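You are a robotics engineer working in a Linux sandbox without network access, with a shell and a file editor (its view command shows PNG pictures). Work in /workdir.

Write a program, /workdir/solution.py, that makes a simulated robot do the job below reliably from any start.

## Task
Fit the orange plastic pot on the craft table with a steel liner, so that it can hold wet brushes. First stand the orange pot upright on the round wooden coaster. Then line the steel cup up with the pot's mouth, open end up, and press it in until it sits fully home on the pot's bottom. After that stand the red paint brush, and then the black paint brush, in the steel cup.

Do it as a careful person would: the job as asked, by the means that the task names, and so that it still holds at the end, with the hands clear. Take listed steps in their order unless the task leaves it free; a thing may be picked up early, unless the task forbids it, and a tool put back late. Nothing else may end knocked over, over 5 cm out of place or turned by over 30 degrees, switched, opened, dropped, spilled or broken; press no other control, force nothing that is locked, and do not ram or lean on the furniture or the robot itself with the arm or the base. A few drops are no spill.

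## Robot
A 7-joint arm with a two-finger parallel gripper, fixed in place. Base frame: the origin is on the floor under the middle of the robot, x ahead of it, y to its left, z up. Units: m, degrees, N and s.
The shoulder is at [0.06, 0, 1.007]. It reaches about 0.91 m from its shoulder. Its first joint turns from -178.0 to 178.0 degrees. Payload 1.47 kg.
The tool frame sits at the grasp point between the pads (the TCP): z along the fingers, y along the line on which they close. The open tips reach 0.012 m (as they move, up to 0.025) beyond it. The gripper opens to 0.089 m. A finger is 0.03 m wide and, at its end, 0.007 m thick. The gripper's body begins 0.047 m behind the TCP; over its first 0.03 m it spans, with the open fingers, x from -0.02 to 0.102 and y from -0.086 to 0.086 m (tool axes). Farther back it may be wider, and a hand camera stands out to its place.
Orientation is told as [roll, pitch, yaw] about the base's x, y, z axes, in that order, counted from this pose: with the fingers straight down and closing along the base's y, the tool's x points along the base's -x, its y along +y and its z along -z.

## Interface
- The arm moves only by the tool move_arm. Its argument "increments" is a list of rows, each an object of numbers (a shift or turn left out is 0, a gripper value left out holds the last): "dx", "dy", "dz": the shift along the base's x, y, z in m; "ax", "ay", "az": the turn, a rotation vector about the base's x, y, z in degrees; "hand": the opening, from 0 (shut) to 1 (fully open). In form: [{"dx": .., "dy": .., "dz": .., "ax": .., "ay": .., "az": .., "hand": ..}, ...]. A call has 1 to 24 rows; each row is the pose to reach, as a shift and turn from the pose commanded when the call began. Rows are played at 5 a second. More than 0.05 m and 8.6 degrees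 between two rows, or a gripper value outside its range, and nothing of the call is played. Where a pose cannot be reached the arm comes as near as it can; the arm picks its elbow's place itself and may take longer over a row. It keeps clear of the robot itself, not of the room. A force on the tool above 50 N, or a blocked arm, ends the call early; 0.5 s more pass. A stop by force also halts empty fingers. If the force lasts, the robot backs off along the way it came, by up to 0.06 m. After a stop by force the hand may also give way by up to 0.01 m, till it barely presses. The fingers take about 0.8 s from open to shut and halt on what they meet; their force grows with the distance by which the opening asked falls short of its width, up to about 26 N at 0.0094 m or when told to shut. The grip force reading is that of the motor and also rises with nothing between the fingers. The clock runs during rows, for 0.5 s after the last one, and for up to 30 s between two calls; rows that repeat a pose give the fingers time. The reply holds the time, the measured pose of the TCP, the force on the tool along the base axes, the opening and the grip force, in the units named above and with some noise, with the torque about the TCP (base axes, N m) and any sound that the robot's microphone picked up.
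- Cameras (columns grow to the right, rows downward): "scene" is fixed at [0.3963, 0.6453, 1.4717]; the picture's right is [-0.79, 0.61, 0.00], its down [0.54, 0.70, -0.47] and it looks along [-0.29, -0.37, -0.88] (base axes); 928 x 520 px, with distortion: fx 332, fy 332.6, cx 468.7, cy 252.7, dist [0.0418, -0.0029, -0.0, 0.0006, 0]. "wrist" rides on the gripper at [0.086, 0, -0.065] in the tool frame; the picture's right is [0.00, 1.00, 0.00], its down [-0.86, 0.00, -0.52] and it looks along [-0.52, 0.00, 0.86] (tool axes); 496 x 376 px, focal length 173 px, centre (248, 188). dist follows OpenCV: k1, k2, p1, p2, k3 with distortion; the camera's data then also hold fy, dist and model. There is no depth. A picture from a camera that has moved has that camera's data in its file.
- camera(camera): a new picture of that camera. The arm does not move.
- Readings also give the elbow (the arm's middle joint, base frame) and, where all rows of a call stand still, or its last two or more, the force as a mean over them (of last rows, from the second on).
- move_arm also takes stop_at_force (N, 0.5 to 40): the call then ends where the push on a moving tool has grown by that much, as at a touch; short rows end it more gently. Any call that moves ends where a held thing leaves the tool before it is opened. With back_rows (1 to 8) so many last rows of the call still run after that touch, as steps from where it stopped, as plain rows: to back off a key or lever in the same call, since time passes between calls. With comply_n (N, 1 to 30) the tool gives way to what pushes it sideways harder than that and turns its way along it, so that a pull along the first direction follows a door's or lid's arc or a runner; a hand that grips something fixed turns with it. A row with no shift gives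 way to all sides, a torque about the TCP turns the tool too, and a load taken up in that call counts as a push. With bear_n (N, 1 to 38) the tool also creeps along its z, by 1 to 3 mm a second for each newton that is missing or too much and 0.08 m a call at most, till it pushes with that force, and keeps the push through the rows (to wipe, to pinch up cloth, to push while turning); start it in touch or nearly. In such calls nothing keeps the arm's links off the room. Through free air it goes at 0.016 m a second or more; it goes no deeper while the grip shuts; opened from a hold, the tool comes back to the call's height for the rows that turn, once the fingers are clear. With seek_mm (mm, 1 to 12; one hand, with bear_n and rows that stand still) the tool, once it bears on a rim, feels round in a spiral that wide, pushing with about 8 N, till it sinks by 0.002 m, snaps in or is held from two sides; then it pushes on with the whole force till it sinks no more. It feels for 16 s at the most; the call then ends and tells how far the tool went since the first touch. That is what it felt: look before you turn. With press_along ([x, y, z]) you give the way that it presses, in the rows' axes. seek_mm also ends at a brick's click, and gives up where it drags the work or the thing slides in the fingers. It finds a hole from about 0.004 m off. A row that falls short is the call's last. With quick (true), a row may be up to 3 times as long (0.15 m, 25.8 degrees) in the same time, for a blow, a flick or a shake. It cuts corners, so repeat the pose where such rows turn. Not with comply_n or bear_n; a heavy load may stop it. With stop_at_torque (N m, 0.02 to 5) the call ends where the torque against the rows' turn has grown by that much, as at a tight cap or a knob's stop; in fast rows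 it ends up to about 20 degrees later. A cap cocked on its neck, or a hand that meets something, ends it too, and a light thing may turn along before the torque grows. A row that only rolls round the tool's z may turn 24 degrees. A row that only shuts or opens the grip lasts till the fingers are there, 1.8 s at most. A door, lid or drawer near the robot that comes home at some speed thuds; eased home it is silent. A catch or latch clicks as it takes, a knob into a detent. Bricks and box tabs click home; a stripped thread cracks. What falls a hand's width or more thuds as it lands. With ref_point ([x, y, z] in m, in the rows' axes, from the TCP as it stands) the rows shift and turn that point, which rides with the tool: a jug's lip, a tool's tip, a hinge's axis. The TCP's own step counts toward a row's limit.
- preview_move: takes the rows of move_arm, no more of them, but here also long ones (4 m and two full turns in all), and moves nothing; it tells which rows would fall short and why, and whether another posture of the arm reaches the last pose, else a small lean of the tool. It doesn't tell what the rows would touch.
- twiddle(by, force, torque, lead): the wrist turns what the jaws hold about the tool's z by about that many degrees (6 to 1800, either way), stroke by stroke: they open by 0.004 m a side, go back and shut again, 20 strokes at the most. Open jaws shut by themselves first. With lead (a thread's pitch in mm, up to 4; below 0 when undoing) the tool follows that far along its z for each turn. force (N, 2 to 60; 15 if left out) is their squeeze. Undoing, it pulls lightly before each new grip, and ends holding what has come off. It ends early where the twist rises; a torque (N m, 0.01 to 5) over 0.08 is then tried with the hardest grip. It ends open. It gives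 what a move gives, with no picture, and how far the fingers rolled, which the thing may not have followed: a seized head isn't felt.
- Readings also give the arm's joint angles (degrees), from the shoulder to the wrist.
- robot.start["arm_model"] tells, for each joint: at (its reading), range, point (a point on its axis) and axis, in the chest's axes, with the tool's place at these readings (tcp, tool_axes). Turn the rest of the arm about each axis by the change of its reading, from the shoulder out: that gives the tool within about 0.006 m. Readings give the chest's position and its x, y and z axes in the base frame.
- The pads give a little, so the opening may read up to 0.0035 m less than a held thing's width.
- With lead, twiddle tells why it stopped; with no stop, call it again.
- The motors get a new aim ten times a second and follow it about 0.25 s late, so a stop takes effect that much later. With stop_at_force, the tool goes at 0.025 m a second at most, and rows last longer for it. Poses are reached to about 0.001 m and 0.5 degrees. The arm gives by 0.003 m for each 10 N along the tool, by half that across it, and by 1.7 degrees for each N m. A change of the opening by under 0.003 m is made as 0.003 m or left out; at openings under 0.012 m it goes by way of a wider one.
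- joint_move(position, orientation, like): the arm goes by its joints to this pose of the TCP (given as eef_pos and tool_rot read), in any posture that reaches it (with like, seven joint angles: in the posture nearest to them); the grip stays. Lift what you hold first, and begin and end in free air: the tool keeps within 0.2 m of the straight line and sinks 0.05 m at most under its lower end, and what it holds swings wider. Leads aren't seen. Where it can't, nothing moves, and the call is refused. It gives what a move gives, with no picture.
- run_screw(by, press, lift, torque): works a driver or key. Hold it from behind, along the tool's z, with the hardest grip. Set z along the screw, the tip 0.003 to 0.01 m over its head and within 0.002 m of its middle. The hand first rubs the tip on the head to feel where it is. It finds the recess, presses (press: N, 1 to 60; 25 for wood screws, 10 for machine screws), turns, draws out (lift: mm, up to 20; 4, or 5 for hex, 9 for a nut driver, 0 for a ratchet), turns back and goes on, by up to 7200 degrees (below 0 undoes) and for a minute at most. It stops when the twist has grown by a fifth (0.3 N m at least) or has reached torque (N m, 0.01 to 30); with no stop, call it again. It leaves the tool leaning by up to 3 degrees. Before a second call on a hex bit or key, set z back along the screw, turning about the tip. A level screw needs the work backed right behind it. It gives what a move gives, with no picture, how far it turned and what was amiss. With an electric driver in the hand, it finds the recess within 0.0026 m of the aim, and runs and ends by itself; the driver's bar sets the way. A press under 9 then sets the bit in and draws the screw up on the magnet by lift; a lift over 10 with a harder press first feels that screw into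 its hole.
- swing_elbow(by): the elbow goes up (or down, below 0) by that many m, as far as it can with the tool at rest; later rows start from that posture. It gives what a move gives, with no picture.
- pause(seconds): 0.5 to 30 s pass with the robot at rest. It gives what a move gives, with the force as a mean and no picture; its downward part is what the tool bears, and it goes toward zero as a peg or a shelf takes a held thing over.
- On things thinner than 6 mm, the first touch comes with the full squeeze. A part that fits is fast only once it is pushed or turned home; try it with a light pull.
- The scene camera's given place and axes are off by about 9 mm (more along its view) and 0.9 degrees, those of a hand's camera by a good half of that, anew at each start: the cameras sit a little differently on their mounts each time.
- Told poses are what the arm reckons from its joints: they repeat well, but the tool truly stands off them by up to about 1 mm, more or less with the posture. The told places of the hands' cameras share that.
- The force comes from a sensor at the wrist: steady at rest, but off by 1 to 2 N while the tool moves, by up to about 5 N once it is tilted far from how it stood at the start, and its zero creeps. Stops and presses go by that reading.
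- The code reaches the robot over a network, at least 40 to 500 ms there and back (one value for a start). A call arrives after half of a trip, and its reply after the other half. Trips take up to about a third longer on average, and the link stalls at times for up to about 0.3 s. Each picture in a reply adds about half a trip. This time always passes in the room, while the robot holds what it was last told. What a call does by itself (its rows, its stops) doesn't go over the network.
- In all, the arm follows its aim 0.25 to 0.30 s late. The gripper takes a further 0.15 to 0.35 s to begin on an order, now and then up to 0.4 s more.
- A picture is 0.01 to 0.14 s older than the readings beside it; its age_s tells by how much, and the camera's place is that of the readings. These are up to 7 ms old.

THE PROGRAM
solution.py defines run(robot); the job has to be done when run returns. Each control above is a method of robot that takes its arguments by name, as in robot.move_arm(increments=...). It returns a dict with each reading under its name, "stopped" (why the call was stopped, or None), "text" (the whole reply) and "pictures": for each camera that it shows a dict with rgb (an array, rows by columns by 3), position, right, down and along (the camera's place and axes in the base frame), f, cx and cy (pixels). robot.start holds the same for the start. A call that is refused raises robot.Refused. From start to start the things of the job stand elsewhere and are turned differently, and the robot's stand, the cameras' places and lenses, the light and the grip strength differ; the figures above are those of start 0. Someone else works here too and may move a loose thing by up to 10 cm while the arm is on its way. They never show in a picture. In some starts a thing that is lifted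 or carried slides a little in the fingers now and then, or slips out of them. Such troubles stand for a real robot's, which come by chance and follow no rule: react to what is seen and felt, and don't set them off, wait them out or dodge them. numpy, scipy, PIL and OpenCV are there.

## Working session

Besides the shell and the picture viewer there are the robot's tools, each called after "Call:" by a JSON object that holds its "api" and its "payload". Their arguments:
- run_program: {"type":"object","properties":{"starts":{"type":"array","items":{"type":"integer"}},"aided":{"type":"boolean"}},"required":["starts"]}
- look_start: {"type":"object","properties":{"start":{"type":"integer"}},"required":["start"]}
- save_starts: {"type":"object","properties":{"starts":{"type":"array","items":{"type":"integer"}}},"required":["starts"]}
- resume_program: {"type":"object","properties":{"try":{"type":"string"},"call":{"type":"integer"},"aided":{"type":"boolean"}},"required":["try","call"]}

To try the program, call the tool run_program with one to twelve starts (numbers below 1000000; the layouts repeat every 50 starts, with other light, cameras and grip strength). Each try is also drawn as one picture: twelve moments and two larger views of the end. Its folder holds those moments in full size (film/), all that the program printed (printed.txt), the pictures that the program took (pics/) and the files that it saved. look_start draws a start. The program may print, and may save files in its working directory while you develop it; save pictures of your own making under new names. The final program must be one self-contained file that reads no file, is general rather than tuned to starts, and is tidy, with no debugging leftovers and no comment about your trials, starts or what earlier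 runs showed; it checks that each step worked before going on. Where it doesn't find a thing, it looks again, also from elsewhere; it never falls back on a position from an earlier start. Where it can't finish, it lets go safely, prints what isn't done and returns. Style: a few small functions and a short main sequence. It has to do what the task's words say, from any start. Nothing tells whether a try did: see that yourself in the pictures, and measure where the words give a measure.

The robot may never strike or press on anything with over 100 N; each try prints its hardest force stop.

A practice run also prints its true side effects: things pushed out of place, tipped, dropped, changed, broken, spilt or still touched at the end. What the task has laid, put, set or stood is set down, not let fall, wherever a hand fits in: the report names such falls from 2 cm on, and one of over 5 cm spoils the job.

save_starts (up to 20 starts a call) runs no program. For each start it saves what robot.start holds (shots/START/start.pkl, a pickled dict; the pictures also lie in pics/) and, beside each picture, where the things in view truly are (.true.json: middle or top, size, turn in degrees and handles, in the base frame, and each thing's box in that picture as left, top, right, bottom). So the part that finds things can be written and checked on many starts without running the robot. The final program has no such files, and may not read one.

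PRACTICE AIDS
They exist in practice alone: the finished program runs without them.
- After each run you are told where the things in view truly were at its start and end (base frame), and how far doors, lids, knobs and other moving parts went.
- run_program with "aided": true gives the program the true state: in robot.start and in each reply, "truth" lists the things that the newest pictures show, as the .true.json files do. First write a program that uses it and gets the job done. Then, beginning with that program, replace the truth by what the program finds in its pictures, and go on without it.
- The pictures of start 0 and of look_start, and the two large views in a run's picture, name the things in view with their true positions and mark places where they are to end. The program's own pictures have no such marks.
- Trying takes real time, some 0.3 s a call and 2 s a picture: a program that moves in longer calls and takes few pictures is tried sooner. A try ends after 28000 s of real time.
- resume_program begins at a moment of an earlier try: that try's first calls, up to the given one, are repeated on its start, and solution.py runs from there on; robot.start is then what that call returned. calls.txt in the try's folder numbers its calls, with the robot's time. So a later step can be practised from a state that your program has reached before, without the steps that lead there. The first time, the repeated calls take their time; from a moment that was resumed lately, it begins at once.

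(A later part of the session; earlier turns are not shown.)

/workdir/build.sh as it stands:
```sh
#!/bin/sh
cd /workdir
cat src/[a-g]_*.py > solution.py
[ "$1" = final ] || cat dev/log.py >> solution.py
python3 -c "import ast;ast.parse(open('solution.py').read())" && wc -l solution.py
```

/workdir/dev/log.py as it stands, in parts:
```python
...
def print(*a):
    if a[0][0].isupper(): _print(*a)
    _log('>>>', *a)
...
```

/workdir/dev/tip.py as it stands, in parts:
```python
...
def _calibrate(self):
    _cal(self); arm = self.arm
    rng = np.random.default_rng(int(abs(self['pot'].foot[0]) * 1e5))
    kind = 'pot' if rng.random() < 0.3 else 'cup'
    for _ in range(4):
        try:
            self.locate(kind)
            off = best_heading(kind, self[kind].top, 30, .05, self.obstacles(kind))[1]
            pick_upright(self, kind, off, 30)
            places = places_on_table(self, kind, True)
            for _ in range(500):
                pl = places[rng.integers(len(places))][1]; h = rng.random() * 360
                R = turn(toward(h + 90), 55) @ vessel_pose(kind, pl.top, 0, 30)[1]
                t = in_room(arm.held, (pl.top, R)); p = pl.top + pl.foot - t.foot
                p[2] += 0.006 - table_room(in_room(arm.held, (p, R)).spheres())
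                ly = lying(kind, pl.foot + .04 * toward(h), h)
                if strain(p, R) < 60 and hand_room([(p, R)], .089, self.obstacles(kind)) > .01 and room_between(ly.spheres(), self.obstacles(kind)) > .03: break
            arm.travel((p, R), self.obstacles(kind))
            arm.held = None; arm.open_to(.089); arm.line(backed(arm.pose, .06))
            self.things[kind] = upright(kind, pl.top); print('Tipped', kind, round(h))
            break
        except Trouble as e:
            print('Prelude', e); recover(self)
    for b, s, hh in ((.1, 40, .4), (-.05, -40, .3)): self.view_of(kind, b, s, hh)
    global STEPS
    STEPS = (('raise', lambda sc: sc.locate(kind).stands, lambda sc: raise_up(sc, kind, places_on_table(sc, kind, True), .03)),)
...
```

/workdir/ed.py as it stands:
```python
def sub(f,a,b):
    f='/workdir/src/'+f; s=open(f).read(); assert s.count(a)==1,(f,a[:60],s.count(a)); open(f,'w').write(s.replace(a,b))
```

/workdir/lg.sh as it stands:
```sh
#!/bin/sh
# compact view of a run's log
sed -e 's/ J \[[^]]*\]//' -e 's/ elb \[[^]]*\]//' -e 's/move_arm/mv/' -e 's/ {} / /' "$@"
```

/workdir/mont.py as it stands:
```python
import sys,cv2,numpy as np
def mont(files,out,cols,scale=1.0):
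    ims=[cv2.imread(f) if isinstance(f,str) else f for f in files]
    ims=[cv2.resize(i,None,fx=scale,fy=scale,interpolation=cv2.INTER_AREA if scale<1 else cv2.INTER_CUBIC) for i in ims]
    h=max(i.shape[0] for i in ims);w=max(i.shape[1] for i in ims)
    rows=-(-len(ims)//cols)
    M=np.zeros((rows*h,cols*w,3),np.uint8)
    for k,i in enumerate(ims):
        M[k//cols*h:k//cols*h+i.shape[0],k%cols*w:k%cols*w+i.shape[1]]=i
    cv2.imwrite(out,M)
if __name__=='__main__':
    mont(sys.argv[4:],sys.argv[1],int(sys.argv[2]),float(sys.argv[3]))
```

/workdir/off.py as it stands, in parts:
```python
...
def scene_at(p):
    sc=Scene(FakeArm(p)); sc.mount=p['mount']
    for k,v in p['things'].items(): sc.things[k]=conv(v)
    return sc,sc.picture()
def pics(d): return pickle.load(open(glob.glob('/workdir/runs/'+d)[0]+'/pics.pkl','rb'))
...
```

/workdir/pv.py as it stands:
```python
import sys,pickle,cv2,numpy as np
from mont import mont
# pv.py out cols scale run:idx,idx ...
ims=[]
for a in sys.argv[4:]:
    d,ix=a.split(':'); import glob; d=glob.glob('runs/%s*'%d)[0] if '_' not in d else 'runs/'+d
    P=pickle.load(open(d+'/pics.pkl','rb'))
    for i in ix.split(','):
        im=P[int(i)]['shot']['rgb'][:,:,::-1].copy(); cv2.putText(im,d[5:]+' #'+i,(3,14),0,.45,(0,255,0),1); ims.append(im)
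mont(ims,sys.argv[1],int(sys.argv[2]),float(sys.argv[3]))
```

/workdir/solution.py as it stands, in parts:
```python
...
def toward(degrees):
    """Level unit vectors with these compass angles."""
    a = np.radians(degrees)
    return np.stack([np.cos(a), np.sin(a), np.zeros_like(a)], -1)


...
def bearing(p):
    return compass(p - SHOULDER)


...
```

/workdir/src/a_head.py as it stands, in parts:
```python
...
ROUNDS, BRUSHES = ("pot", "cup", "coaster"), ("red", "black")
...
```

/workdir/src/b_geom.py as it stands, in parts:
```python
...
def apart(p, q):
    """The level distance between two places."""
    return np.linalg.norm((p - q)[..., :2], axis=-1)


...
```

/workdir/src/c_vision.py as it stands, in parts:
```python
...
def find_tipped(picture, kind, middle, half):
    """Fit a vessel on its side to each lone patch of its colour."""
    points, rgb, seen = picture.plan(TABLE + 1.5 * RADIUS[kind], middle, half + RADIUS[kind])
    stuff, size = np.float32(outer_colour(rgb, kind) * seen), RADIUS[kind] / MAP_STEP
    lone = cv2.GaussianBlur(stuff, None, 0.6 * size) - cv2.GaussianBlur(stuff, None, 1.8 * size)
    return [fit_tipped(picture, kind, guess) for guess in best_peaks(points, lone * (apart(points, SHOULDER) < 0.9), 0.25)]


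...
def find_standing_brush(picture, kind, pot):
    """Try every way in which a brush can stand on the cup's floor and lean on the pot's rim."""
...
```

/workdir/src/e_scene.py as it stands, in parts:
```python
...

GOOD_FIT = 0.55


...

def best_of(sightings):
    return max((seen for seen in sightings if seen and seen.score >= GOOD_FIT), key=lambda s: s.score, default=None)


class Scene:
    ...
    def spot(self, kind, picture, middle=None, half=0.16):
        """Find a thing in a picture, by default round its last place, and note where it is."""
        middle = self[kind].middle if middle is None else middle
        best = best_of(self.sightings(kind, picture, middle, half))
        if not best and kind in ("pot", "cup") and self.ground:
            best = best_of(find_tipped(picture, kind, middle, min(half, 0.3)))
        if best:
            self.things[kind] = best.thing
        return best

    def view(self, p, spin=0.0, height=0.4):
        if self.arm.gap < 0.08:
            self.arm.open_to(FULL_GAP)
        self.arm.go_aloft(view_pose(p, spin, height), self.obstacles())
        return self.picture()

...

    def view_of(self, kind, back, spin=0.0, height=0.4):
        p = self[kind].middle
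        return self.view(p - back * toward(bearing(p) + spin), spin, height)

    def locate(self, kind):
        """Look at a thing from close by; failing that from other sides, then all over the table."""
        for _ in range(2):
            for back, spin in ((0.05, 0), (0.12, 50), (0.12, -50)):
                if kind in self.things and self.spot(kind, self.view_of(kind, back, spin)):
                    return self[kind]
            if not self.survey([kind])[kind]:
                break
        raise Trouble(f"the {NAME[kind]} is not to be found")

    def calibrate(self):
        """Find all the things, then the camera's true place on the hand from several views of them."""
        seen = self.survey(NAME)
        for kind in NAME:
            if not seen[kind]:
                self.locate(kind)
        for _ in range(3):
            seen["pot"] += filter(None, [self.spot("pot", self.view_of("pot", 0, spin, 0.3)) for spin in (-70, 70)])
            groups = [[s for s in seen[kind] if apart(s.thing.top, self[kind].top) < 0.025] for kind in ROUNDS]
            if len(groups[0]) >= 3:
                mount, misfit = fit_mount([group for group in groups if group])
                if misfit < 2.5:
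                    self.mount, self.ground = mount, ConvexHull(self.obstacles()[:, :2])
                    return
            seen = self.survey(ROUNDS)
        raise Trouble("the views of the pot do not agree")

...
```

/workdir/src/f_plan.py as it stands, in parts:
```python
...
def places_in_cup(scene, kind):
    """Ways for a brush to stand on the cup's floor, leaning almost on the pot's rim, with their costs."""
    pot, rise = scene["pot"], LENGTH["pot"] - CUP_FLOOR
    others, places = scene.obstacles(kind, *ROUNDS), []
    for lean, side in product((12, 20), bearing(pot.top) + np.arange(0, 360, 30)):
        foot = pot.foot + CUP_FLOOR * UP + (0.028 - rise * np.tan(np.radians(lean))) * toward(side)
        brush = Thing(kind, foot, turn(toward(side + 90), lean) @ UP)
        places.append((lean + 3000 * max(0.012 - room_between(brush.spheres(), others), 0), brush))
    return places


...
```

```bash
cd /workdir && python3 - <<'E'
from ed import sub
sub('e_scene.py','''            best = best_of(find_tipped(picture, kind, middle, min(half, 0.3)))
''','''            best = best_of(find_tipped(picture, kind, middle, min(half, 0.3)), GOOD_TIPPED_FIT)
''')
sub('e_scene.py','''GOOD_FIT = 0.55
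''','''GOOD_FIT, GOOD_TIPPED_FIT = 0.55, 0.67
''')
sub('e_scene.py','''def best_of(sightings):
    return max((seen for seen in sightings if seen and seen.score >= GOOD_FIT), key=lambda s: s.score, default=None)
''','''def best_of(sightings, least=GOOD_FIT):
    return max((seen for seen in sightings if seen and seen.score >= least), key=lambda s: s.score, default=None)
''')
sub('e_scene.py','''    def locate(self, kind):
''','''    def confirm(self, kind):
        """A vessel that seems to be tipped counts only if a look from the side of its foot agrees."""
        was = self[kind]
        if was.stands or kind in BRUSHES:
            return True
        seen = self.spot(kind, self.view(was.middle - 0.08 * was.axis, 0, 0.33))
        return bool(seen) and apart(seen.thing.middle, was.middle) < 0.02 and seen.thing.axis @ was.axis > 0.8

    def locate(self, kind):
''')
sub('e_scene.py','''                if kind in self.things and self.spot(kind, self.view_of(kind, back, spin)):
''','''                if kind in self.things and self.spot(kind, self.view_of(kind, back, spin)) and self.confirm(kind):
''')
E
./build.sh; ls runs | tail -20
```

```text
1257 solution.py
014_start3
014_start4
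014_start5
014_start6
015_start12
015_start24
015_start3
015_start5
015_start6
015_start7
015_start8
015_start9
016_start0
016_start1
016_start10
016_start13
016_start16
016_start19
016_start2
016_start4
```

Call:
{"api": "run_program", "payload": {"starts": [0,3,5,9], "aided": true}}

```text
start 0: the program ran to its end; ended at 649 s after 359 calls; force stops 0; side effects: none; picture: runs/017_start0/film.png
truly, at the start (base frame, m): pencil cup middle [0.194, 0.812, 0.788], turned -16.0 degrees; wooden coaster middle [0.571, 0.356, 0.746], turned -137.0 degrees; steel cup middle [0.564, 0.503, 0.778], turned -50.0 degrees; paint brush middle [0.393, 0.332, 0.745], turned 120.0 degrees; paint brush middle [0.138, 0.651, 0.745], turned -55.0 degrees
truly, at the end (base frame, m): pencil cup middle [0.573, 0.357, 0.8], turned -63.0 degrees; wooden coaster middle [0.571, 0.356, 0.746], turned -137.0 degrees; steel cup middle [0.572, 0.357, 0.794], turned -62.0 degrees; paint brush middle [0.604, 0.358, 0.859], turned 5.0 degrees; paint brush middle [0.54, 0.355, 0.859], turned -176.0 degrees
truly, parts that move: badge press ram slides from 0 (shut) to 50 (open) mm: 0 at the start, 0 to 0 on the way, 0 at the end; glue gun stand switch turns from -12 (shut) to 12 (open) degrees: -12 at the start, -12 to -12 on the way, -12 at the end; glue gun trigger slides from 0 (shut) to 12 (open) mm: -0 at the start, -0 to -0 on the way, -0 at the end; badge press lever turns from 0 (shut) to 47 (open) degrees: -0 at the start, -0 to -0 on the way, -0 at the end
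Trying to stand the pot on the coaster: the orange pot has moved.
Trying to stand the black brush in the cup: the black brush is not to be found.
Trying to stand the black brush in the cup: the black brush is not to be found.
Trying to stand the black brush in the cup: the black brush is not to be found.
Trying to stand the black brush in the cup: the black brush is not to be found.
Trying to stand the black brush in the cup: the black brush is not to be found.
Trying to stand the black brush in the cup: the black brush is not to be found.
Trying to stand the black brush in the cup: the black brush is not to be found.
Trying to stand the black brush in the cup: the black brush is not to be found.
Not done: stand the black brush in the cup.

start 3: the program ran to its end; ended at 218 s after 136 calls; force stops 0; side effects: none; picture: runs/017_start3/film.png
truly, at the start (base frame, m): pencil cup middle [0.185, 0.782, 0.788], turned -72.0 degrees; wooden coaster middle [0.521, 0.598, 0.746], turned 13.0 degrees; steel cup middle [0.733, 0.402, 0.778], turned 121.0 degrees; paint brush middle [0.606, 0.216, 0.745], turned -6.0 degrees; paint brush middle [0.422, 0.692, 0.745], turned 65.0 degrees
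truly, at the end (base frame, m): pencil cup middle [0.523, 0.598, 0.8], turned -102.0 degrees; wooden coaster middle [0.521, 0.598, 0.746], turned 13.0 degrees; steel cup middle [0.523, 0.597, 0.794], turned 151.0 degrees; paint brush middle [0.551, 0.611, 0.848], turned 19.0 degrees; paint brush middle [0.546, 0.573, 0.855], turned -43.0 degrees; award card middle [0.622, 0.707, 0.742], turned -41.0 degrees; award card middle [0.622, 0.707, 0.741], turned -43.0 degrees; award card middle [0.622, 0.707, 0.74], turned -45.0 degrees
truly, parts that move: glue gun stand switch turns from -12 (shut) to 12 (open) degrees: -12 at the start, -12 to -12 on the way, -12 at the end; seal press ram slides from 0 (shut) to 60 (open) mm: 0 at the start, 0 to 0 on the way, 0 at the end; seal press die slides from 0 (shut) to 24 (open) mm: -0 at the start, -0 to -0 on the way, -0 at the end; shavings drawer slides from 0 (shut) to 60 (open) mm: 0 at the start, 0 to 0 on the way, 0 at the end; seal press lever turns from 0 (shut) to 34 (open) degrees: -0 at the start, -0 to -0 on the way, -0 at the end; glue gun trigger slides from 0 (shut) to 12 (open) mm: -0 at the start, -0 to -0 on the way, -0 at the end
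Trying to press the cup into the pot: the steel cup has moved.
Done.

start 5: the program ran to its end; ended at 203 s after 106 calls; force stops 0; side effects: none; picture: runs/017_start5/film.png
truly, at the start (base frame, m): pencil cup middle [0.064, 0.711, 0.788], turned 37.0 degrees; wooden coaster middle [0.363, 0.538, 0.746], turned 66.0 degrees; steel cup middle [0.598, 0.304, 0.778], turned 79.0 degrees; paint brush middle [0.348, 0.28, 0.745], turned 136.0 degrees; paint brush middle [0.145, 0.644, 0.745], turned 54.0 degrees
truly, at the end (base frame, m): pencil cup middle [0.363, 0.538, 0.8], turned 8.0 degrees; wooden coaster middle [0.363, 0.538, 0.746], turned 66.0 degrees; steel cup middle [0.363, 0.537, 0.794], turned 114.0 degrees; paint brush middle [0.383, 0.561, 0.848], turned 54.0 degrees; paint brush middle [0.346, 0.563, 0.859], turned 117.0 degrees; award card middle [0.552, 0.636, 0.742], turned -41.0 degrees; award card middle [0.552, 0.636, 0.741], turned -43.0 degrees; award card middle [0.552, 0.636, 0.74], turned -45.0 degrees
truly, parts that move: glue gun stand switch turns from -12 (shut) to 12 (open) degrees: -12 at the start, -12 to -12 on the way, -12 at the end
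Done.

start 9: the program ran to its end; ended at 191 s after 110 calls; force stops 0; side effects: none; picture: runs/017_start9/film.png
truly, at the start (base frame, m): pencil cup middle [0.317, 0.692, 0.788], turned -129.0 degrees; wooden coaster middle [0.477, 0.635, 0.746], turned -22.0 degrees; steel cup middle [0.788, 0.323, 0.778], turned -8.0 degrees; paint brush middle [0.631, 0.437, 0.745], turned 70.0 degrees; paint brush middle [0.116, 0.748, 0.745], turned -115.0 degrees
truly, at the end (base frame, m): pencil cup middle [0.477, 0.639, 0.8], turned -142.0 degrees; wooden coaster middle [0.477, 0.635, 0.746], turned -22.0 degrees; steel cup middle [0.476, 0.639, 0.794], turned 28.0 degrees; paint brush middle [0.491, 0.666, 0.849], turned 54.0 degrees; paint brush middle [0.505, 0.621, 0.855], turned -34.0 degrees; award card middle [0.622, 0.707, 0.742], turned -41.0 degrees; award card middle [0.622, 0.707, 0.741], turned -43.0 degrees; award card middle [0.622, 0.707, 0.74], turned -45.0 degrees
truly, parts that move: glue gun stand switch turns from -12 (shut) to 12 (open) degrees: -12 at the start, -12 to -12 on the way, -12 at the end; glue gun trigger slides from 0 (shut) to 12 (open) mm: -0 at the start, -0 to -0 on the way, -0 at the end; seal press ram slides from 0 (shut) to 60 (open) mm: 0 at the start, 0 to 0 on the way, 0 at the end; seal press die slides from 0 (shut) to 24 (open) mm: -0 at the start, -0 to -0 on the way, -0 at the end; shavings drawer slides from 0 (shut) to 60 (open) mm: 0 at the start, 0 to 0 on the way, 0 at the end; sharpener crank turns from 0 (shut) to 360 (open) degrees: -0 at the start, -0 to -0 on the way, -0 at the end; seal press lever turns from 0 (shut) to 34 (open) degrees: -0 at the start, -0 to -0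 on the way, -0 at the end
Done.
```

```bash
cd /workdir && ./lg.sh runs/017_start0/log.txt | grep -v ' mv ' | cut -c1-170 | sed -n 50,130p; grep -h -E '>>> (lower|press|carry)|near hand' runs/017_start*/log.txt
```

```text
     spot pot 1.00 [0.5701 0.3556 0.7995] r40.2  err 1.0
     spot coaster 0.69 [0.5699 0.3558 0.746 ] r54.4  err 1.1
43 joint_move 0 t 78.8 [0.5015, 0.4406, 1.0405] gap 0.0888 F [0.1, -0.5, 0.2]  
44 PICTURE 14
     spot cup 0.97 [0.5643 0.5032 0.7775] r34.4  err 0.4
46 PICTURE 15
     spot cup 1.00 [0.5645 0.5039 0.7775] r34.8  err 1.0
52 PICTURE 16
     near hand steel cup [-0.0023  0.0004  0.0447] off [-0.2  1.   0.2] tilt 1 want 1
53 PICTURE 17
     near hand steel cup [-0.0022  0.0004  0.0437] off [-0.1  1.  -0.8] tilt 1 want 1
     spot pot 1.00 [0.5712 0.3557 0.7995] r39.9  err 0.7
>>> lower cup True 2.4
59 PICTURE 18
     spot pot 0.95 [0.5708 0.3559 0.7995] r40.1  err 0.2
>>> press 0 15 True 0.0 [-0.7, -0.6, 2.3]
69 joint_move 0 t 129.1 [0.4623, 0.2804, 1.0404] gap 0.0888 F [0.1, -0.3, -0.1]  
70 PICTURE 19
     spot pot 0.92 [0.5722 0.3569 0.7995] r40.6  err 0.8
     spot coaster 0.74 [0.5706 0.3566 0.746 ] r55.1  err 0.7
     spot cup 1.00 [0.5722 0.3569 0.7935] r0.0  err 0.2
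71 joint_move 0 t 131.6 [0.3338, 0.2691, 1.0406] gap 0.0888 F [0.2, -0.3, 0.0]  
72 PICTURE 20
     spot red 0.85 [0.3913 0.3329 0.7453] r0.0 [-0.5   0.87  0.  ] err 1.9
73 preview every row is in reach
>>> carry red (0.135, 10, 0, 180) [-9.  3. 70.] [ -2. -69.  -7.]
76 PICTURE 21
     spot red 1.00 [0.3922 0.3319 0.7453] r0.0 [-0.5   0.87  0.  ] err 0.8
81 PICTURE 22
     near hand paint brush [-0.0349  0.0003  0.0289] off [-0.6  0.9 -0.3] tilt 32 want 90
82 preview every row is in reach
85 PICTURE 23
     near hand paint brush [-0.0327  0.0003  0.0288] off [ 1.6  1.  -0.4] tilt 84 want 12
>>> lower red True 2.2
92 joint_move 0 t 174.8 [0.4639, 0.2814, 1.0408] gap 0.0884 F [0.3, 0.0, -0.1]  
93 PICTURE 24
     spot pot 0.86 [0.5717 0.357  0.7995] r40.6  err 1.3
     spot coaster 0.73 [0.5688 0.3536 0.746 ] r52.0  err 3.3
     spot cup 0.86 [0.5717 0.357  0.7935] r0.0  err 0.3
     spot red 1.00 [0.6052 0.3599 0.8541] r0.0 [0.28 0.01 0.96] err 2.3
94 joint_move 0 t 177.8 [0.1356, 0.5611, 1.0405] gap 0.0884 F [0.1, 0.0, -0.2]  
95 PICTURE 25
     spot black 0.91 [0.1372 0.652  0.7453] r0.0 [ 0.57 -0.82  0.  ] err 1.3
96 preview every row is in reach
>>> carry black (0.135, 30, 0, 0) [ 21. -21.  45.] [ 54. -11. -88.]
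99 PICTURE 26
     spot black 1.00 [0.1394 0.6526 0.7453] r0.0 [ 0.57 -0.82  0.  ] err 2.2
104 PICTURE 27
     near hand paint brush [ 0.03   -0.0011  0.0447] off [-0.4 -0.6 -0.8] tilt 0 want 90
105 preview every row is in reach
108 PICTURE 28
     near hand paint brush [ 0.0302 -0.0003  0.0448] off [-0.2  0.3 -0.7] tilt 97 want 12
>>> lower black True 2.4
115 joint_move 0 t 223.9 [0.4639, 0.2812, 1.0412] gap 0.0888 F [-0.3, -0.4, -0.1]  
116 PICTURE 29
     spot pot 0.85 [0.5719 0.3571 0.7995] r40.6  err 1.1
     spot coaster 0.82 [0.5701 0.3536 0.746 ] r52.2  err 2.6
     spot cup 0.87 [0.5719 0.3571 0.7935] r0.0  err 0.1
     spot red 1.00 [0.6052 0.3596 0.8533] r0.0 [0.3  0.01 0.95] err 2.0
     spot black None  
117 joint_move 0 t 226.8 [0.4683, 0.3011, 1.0406] gap 0.0888 F [-0.3, -0.4, -0.2]  
118 PICTURE 30
     spot black None  
119 joint_move 0 t 229.8 [0.551, 0.1689, 1.0565] gap 0.0888 F [-0.2, -0.8, -0.4]  
120 PICTURE 31
     spot black None  
121 joint_move 0 t 233.6 [0.3677, 0.4175, 1.0559] gap 0.0888 F [-0.1, -0.2, -0.2]  
122 PICTURE 32
     spot black None  
123 joint_move 0 t 236.3 [0.4841, 0.2969, 1.0406] gap 0.0888 F [-0.2, -0.3, 0.0]  
124 PICTURE 33
     spot black None  
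125 joint_move 0 t 239.6 [0.578, 0.0014, 1.0404] gap 0.0888 F [-0.2, -0.5, -0.5]  
126 PICTURE 34
     spot black None  
127 joint_move 0 t 243.5 [0.2375, 0.4864, 1.0407] gap 0.0888 F [-0.4, 0.0, -0.1]  
128 PICTURE 35
     spot black None  
129 joint_move 0 t 247.2 [0.4195, 0.117, 1.0413] gap 0.0888 F [0.0, -0.4, -0.1]  
130 PICTURE 36
     spot black None  
     near hand pencil cup [-0.0057  0.0001  0.0339] off [-0.4 -0.1 -0.4] tilt 0 want 0
     near hand pencil cup [-0.0052 -0.0008  0.034 ] off [ 0.2 -0.9 -0.3] tilt 0 want 0
>>> lower pot True 0.4
     near hand steel cup [-0.0023  0.0004  0.0447] off [-0.2  1.   0.2] tilt 1 want 1
     near hand steel cup [-0.0022  0.0004  0.0437] off [-0.1  1.  -0.8] tilt 1 want 1
>>> lower cup True 2.4
>>> press 0 15 True 0.0 [-0.7, -0.6, 2.3]
>>> carry red (0.135, 10, 0, 180) [-9.  3. 70.] [ -2. -69.  -7.]
     near hand paint brush [-0.0349  0.0003  0.0289] off [-0.6  0.9 -0.3] tilt 32 want 90
     near hand paint brush [-0.0327  0.0003  0.0288] off [ 1.6  1.  -0.4] tilt 84 want 12
>>> lower red True 2.2
>>> carry black (0.135, 30, 0, 0) [ 21. -21.  45.] [ 54. -11. -88.]
     near hand paint brush [ 0.03   -0.0011  0.0447] off [-0.4 -0.6 -0.8] tilt 0 want 90
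     near hand paint brush [ 0.0302 -0.0003  0.0448] off [-0.2  0.3 -0.7] tilt 97 want 12
>>> lower black True 2.4
     near hand pencil cup [-0.0068 -0.0001  0.0337] off [1.5 0.2 0.4] tilt 0 want 0
     near hand pencil cup [-0.0068 -0.0001  0.0337] off [1.5 0.2 0.4] tilt 0 want 0
>>> lower pot True 0.3
     near hand steel cup [-0.0103  0.0008  0.0425] off [0.9 1.1 0.4] tilt 0 want 0
     near hand steel cup [-0.0103  0.0008  0.0425] off [0.9 1.1 0.4] tilt 0 want 0
>>> lower cup True 6.8
>>> press 12 15 True 0.1 [-0.4, 0.4, 2.0]
>>> carry red (0.135, 10, 0, 180) [  4.   9. -25.] [ -5. -69.  -9.]
     near hand paint brush [-0.0336  0.      0.0266] off [ 1.2  0.3 -1.8] tilt 34 want 90
     near hand paint brush [-0.0347  0.0011  0.0273] off [ 0.1  1.4 -1.1] tilt 79 want 12
>>> lower red True 2.3
>>> carry black (0.1, -15, 0, 180) [  1. -15.   2.] [-15.   0. -91.]
     near hand paint brush [ 0.0017 -0.0001  0.0235] off [ 1.5 -0.2 -0.1] tilt 0 want 90
     near hand paint brush [ 0.0018 -0.0007  0.0246] off [ 1.6 -0.8  0.9] tilt 2 want 90
>>> lower black True -0.3
>>> carry black (0.135, 20, 5, 180) [ 20.  -3. -85.] [ -1. -69. -13.]
     near hand paint brush [-0.0314 -0.0003  0.0379] off [ 2.  -0.3 -0.5] tilt 0 want 90
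     near hand paint brush [-0.0314  0.0002  0.0384] off [2.  0.2 0. ] tilt 82 want 12
>>> lower black True 1.5
     near hand pencil cup [-0.0004 -0.0005  0.0352] off [ 0.5 -0.5  0.4] tilt 0 want 0
     near hand pencil cup [-0.0004 -0.0005  0.0352] off [ 0.5 -0.5  0.4] tilt 0 want 0
>>> lower pot True 0.0
     near hand steel cup [0.0005 0.0001 0.0436] off [ 0.6  0.1 -0.7] tilt 0 want 0
     near hand steel cup [0.0005 0.0001 0.0436] off [ 0.6  0.1 -0.7] tilt 0 want 0
>>> lower cup True 0.8
>>> press 0 15 True -0.5 [-0.2, -0.9, 1.1]
>>> carry red (0.135, 20, 0, 180) [-20.   1.  86.] [ -1. -58.  -1.]
     near hand paint brush [-0.0321  0.0005  0.0367] off [ 1.4  0.8 -0.3] tilt 0 want 90
     near hand paint brush [-0.0329 -0.0005  0.0362] off [ 0.6 -0.1 -0.8] tilt 78 want 12
>>> lower red True 2.1
>>> carry black (0.135, 10, 5, 180) [  9.   7. -26.] [ -7. -74.   5.]
     near hand paint brush [-0.0335 -0.0004  0.03  ] off [ 1.2 -1.4 -1.4] tilt 25 want 90
     near hand paint brush [-0.0333 -0.      0.0304] off [ 1.4 -1.  -1. ] tilt 90 want 12
>>> lower black True 1.9
     near hand pencil cup [-0.0041  0.0004  0.0346] off [1.4 0.3 0.4] tilt 0 want 0
     near hand pencil cup [-0.0041  0.0004  0.0346] off [1.4 0.3 0.4] tilt 0 want 0
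>>> lower pot True 0.4
     near hand steel cup [-0.01    0.0001  0.0415] off [ 0.7  0.4 -0.2] tilt 0 want 0
     near hand steel cup [-0.01    0.0001  0.0415] off [ 0.7  0.4 -0.2] tilt 0 want 0
>>> lower cup True 7.1
>>> press 12 15 True 0.3 [0.2, -0.5, 1.1]
>>> carry red (0.135, -10, 0, 180) [ 5. -9. 32.] [  2. -80.   1.]
     near hand paint brush [-0.0331  0.0004  0.0152] off [ 1.2  0.4 -1.1] tilt 34 want 90
     near hand paint brush [-0.0331  0.0005  0.0154] off [ 1.2  0.5 -1. ] tilt 74 want 20
>>> lower red True 2.3
>>> carry black (0.135, 30, 0, 0) [-12. -28. -23.] [-17. -52. 149.]
     near hand paint brush [ 0.0294 -0.0001  0.0454] off [-0.4  0.   0.3] tilt 0 want 90
     near hand paint brush [ 0.0301 -0.0002  0.0457] off [ 0.3 -0.1  0.6] tilt 84 want 12
>>> lower black True 2.8
```

```bash
cd /workdir && python3 pv.py m1.png 2 2 017_start0:29,30,31,32; cat off.py
```

```text
import glob,pickle,json,sys,time
exec(''.join(open(f).read() for f in sorted(glob.glob('/workdir/src/[a-g]_*.py'))))
def conv(v): return upright(v['kind'],v['top']) if 'top' in v else Thing(v['kind'],v.get('end',v.get('foot')),v['axis'])
class FakeArm:
    def __init__(s,p): s.pose,s.gap,s.held,s.robot,s.p=p['pose'],p['gap'],p.get('held') and conv(p['held']),s,p
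    def camera(s,camera): return {'pictures':{'wrist':s.p['shot']}}
def scene_at(p):
    sc=Scene(FakeArm(p)); sc.mount=p['mount']
    for k,v in p['things'].items(): sc.things[k]=conv(v)
    return sc,sc.picture()
def pics(d): return pickle.load(open(glob.glob('/workdir/runs/'+d)[0]+'/pics.pkl','rb'))
def layout(st):
    T=json.load(open(f'/workdir/shots/{st}/pics/000_scene.true.json'))['things']
    sc=Scene(None)
    for k,t in zip(NAME,T):
        c=np.array(t['centre'])
        sc.things[k]=Thing(k,np.array([*c[:2],TABLE]),UP) if k in ROUNDS else lying(k,c,t['yaw'])
    sc.ground=ConvexHull(sc.obstacles()[:,:2]); return sc
```

View /workdir/m1.png

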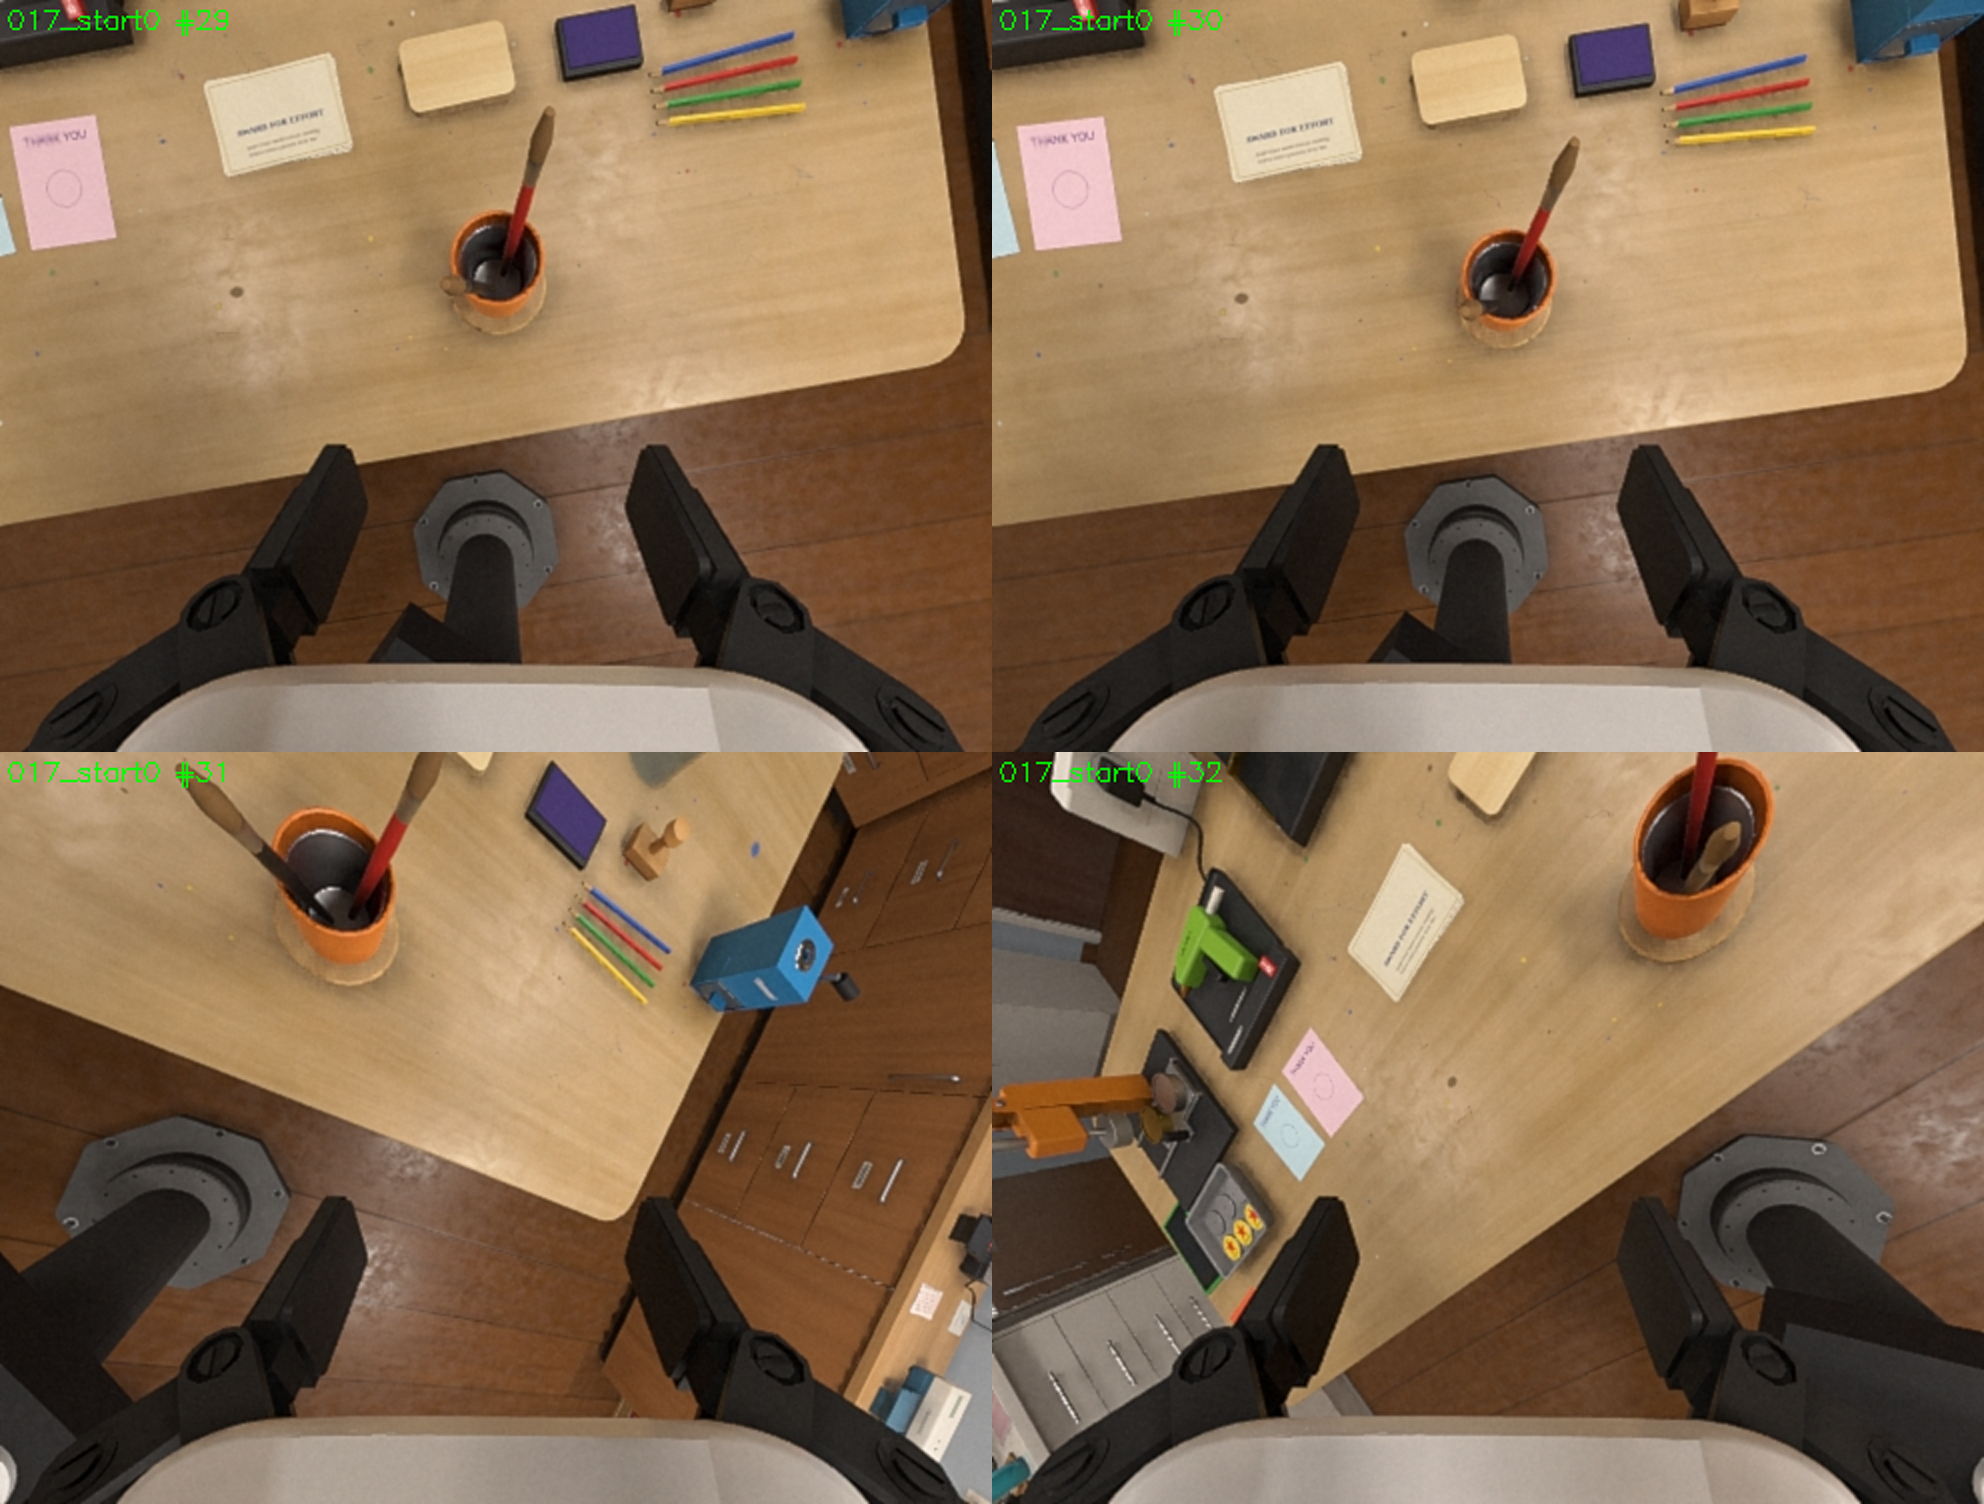

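```bash
cd /workdir && cat > t11.py <<'E'
from off import *
P=pics('017_start0')
for i in range(29,42):
    sc,pic=scene_at(P[i])
    out=[]
    for k in BRUSHES:
        s=find_standing_brush(pic,k,sc['pot']); out.append('%s %.2f %s'%(k,s.score,np.round(s.thing.axis,2)))
    print(i,np.round(pic.place-sc['pot'].foot,2),*out)
E
python3 t11.py; python3 pv.py m1.png 2 2 017_start0:34,35,36,37
```

```text
29 [-0.07 -0.05  0.39] red 1.00 [0.31 0.01 0.95] black 0.00 [0.41 0.05 0.91]
30 [-0.07 -0.03  0.39] red 1.00 [0.33 0.01 0.94] black 0.00 [0.43 0.06 0.9 ]
31 [-0.04 -0.12  0.39] red 1.00 [0.33 0.04 0.94] black 0.21 [-0.23  0.09  0.97]
32 [-0.14  0.02  0.39] red 0.00 [0.32 0.02 0.95] black 0.00 [0.32 0.02 0.95]
33 [-0.05 -0.04  0.39] red 1.00 [ 0.27 -0.    0.96] black 0.00 [0.42 0.07 0.9 ]
34 [ 0.05 -0.36  0.39] red 0.07 [ 0.2  -0.29  0.94] black 0.40 [-0.09 -0.29  0.95]
35 [-0.32  0.17  0.39] red 0.00 [0.32 0.02 0.95] black 0.00 [0.32 0.02 0.95]
36 [-0.11 -0.23  0.39] red 0.77 [ 0.11 -0.08  0.99] black 0.53 [-0.19 -0.03  0.98]
37 [-0.26 -0.02  0.39] red 0.84 [0.25 0.04 0.97] black 0.00 [0.32 0.02 0.95]
38 [-0.05 -0.68  0.39] red 0.00 [0.32 0.02 0.95] black 0.00 [0.32 0.02 0.95]
39 [-0.66  0.19  0.39] red 0.00 [0.32 0.02 0.95] black 0.00 [0.32 0.02 0.95]
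40 [-0.11 -0.48  0.39] red 0.00 [0.32 0.02 0.95] black 0.00 [0.32 0.02 0.95]
41 [-0.32 -0.88  0.39] red 0.00 [0.32 0.02 0.95] black 0.00 [0.32 0.02 0.95]
```

View /workdir/m1.png

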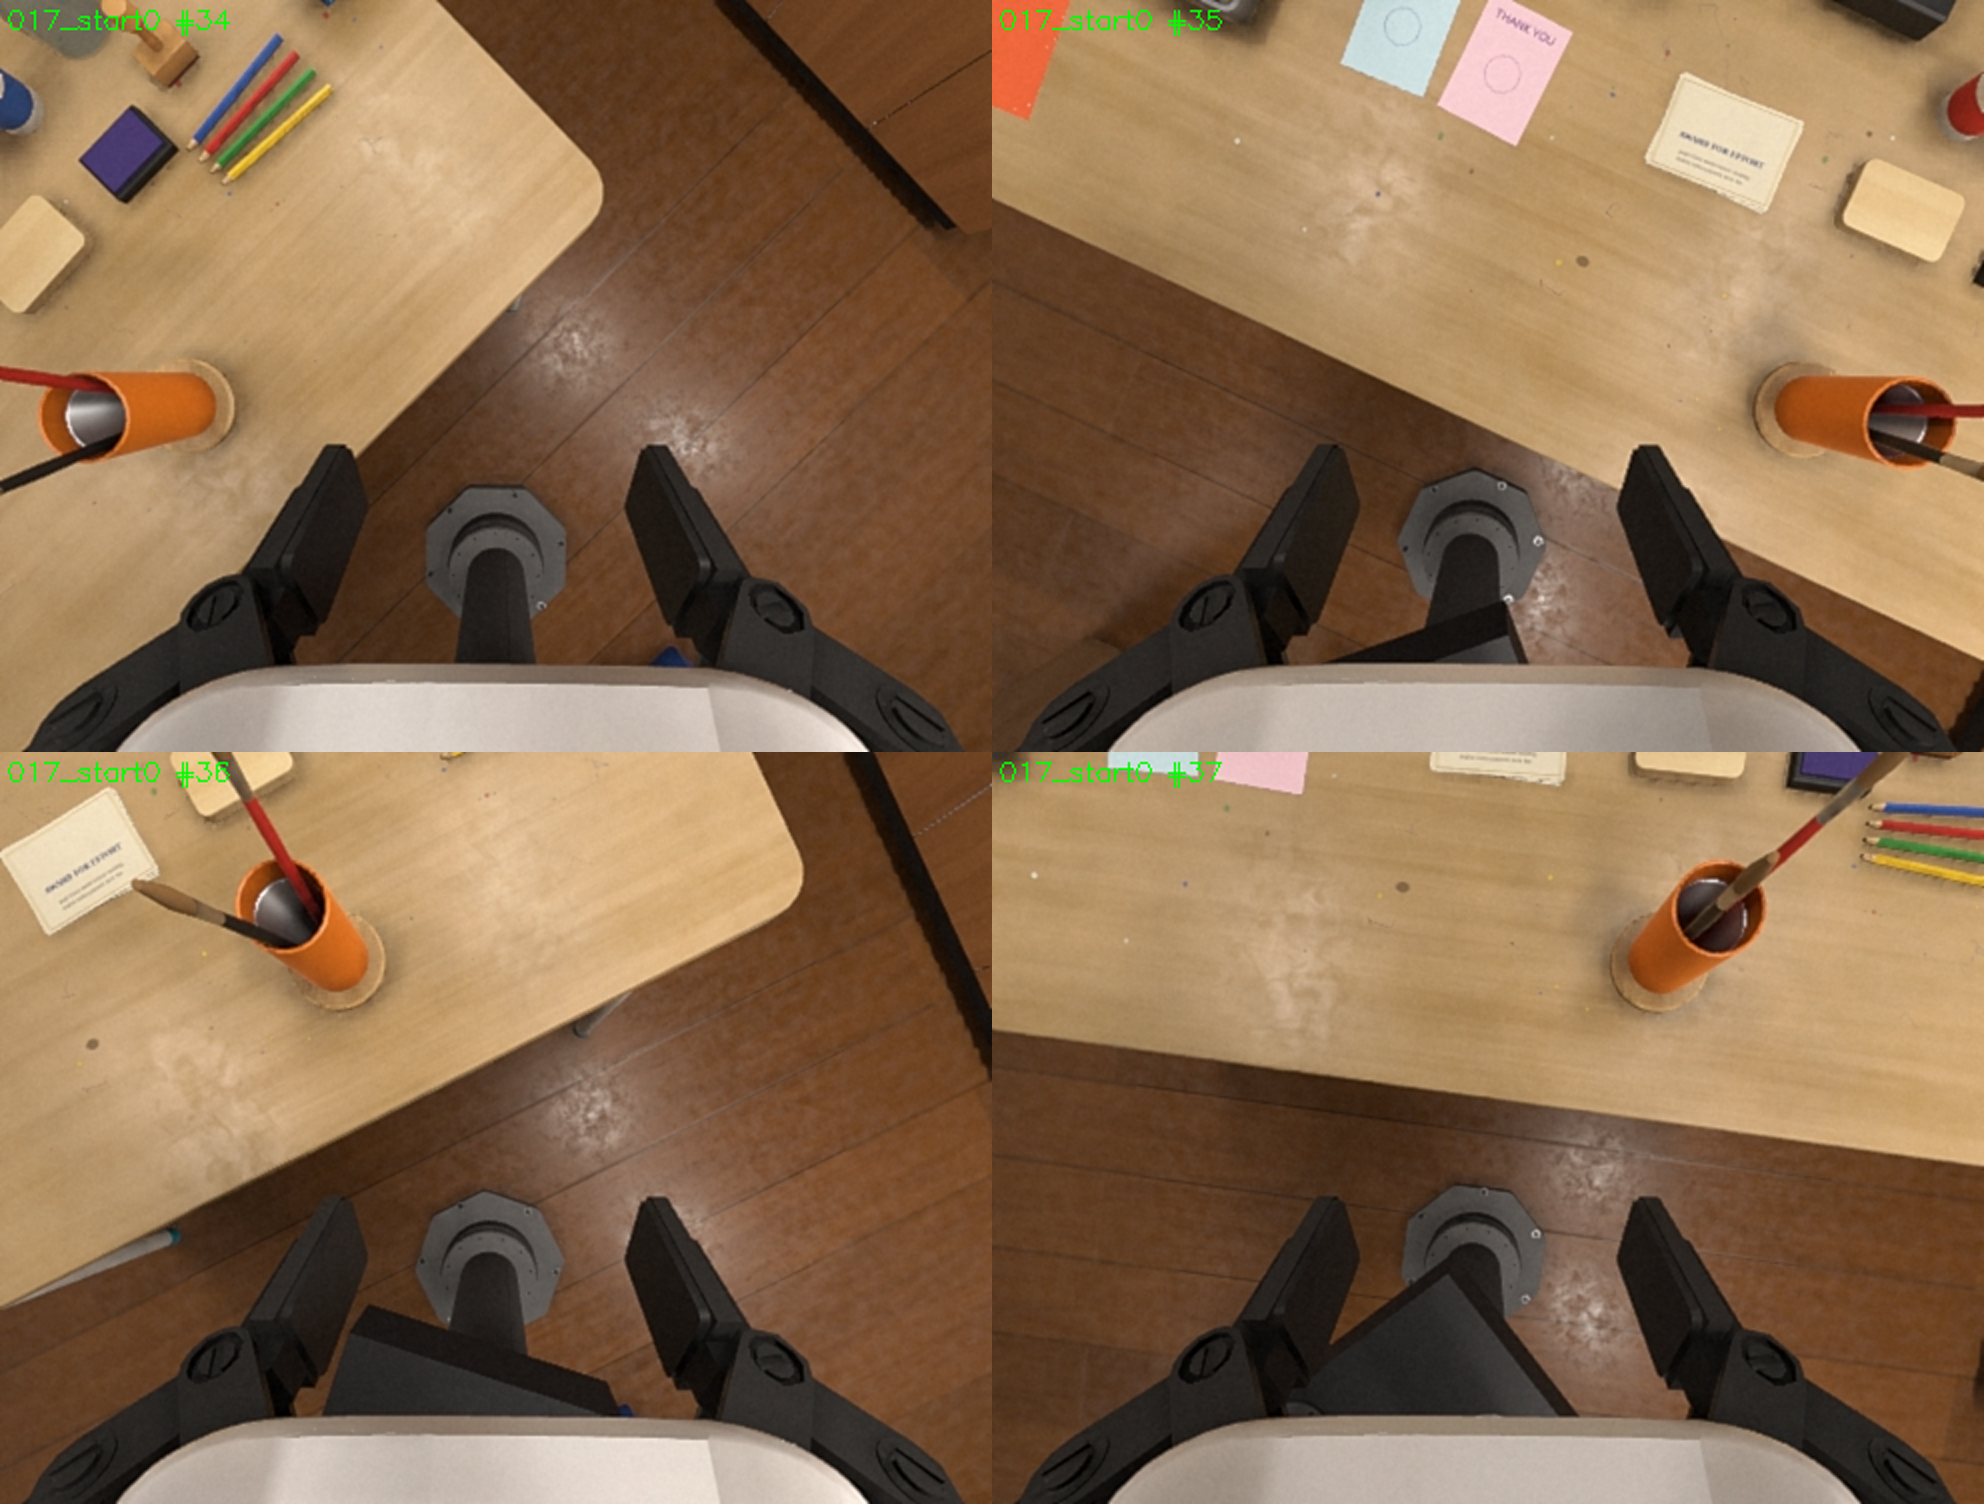

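```bash
cd /workdir && python3 - <<'E'
from ed import sub
sub('e_scene.py','''    def view_of(self, kind, back, spin=0.0, height=0.4):
        p = self[kind].middle
        return self.view(p - back * toward(bearing(p) + spin), spin, height)
''','''    def view_of(self, kind, back, side=0.0):
        p = self[kind].middle
        return self.view(p - back * toward(bearing(p) + side))
''')
sub('e_scene.py','''            for back, spin in ((0.05, 0), (0.12, 50), (0.12, -50)):
                if kind in self.things and self.spot(kind, self.view_of(kind, back, spin)) and self.confirm(kind):
''','''            for back, side in ((0.05, 0), (0.13, 100), (0.13, -100), (0.18, 0)):
                if kind in self.things and self.spot(kind, self.view_of(kind, back, side)) and self.confirm(kind):
''')
sub('e_scene.py','''self.spot("pot", self.view_of("pot", 0, spin, 0.3))''','''self.spot("pot", self.view(self["pot"].top, spin, 0.3))''')
sub('f_plan.py','''    for lean, side in product((12, 20), bearing(pot.top) + np.arange(0, 360, 30)):''','''    for lean, side in product((12, 17, 22), bearing(pot.top) + np.arange(0, 360, 30)):''')
sub('f_plan.py','''        places.append((lean + 3000 *''','''        places.append((2000 * apart(foot, pot.foot) + 3000 *''')
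E
sed -i 's/for b, s, hh in ((.1, 40, .4), (-.05, -40, .3)): self.view_of(kind, b, s, hh)/pass/' dev/tip.py
./build.sh; cat dev/tip.py >> solution.py
```

```text
1257 solution.py
```

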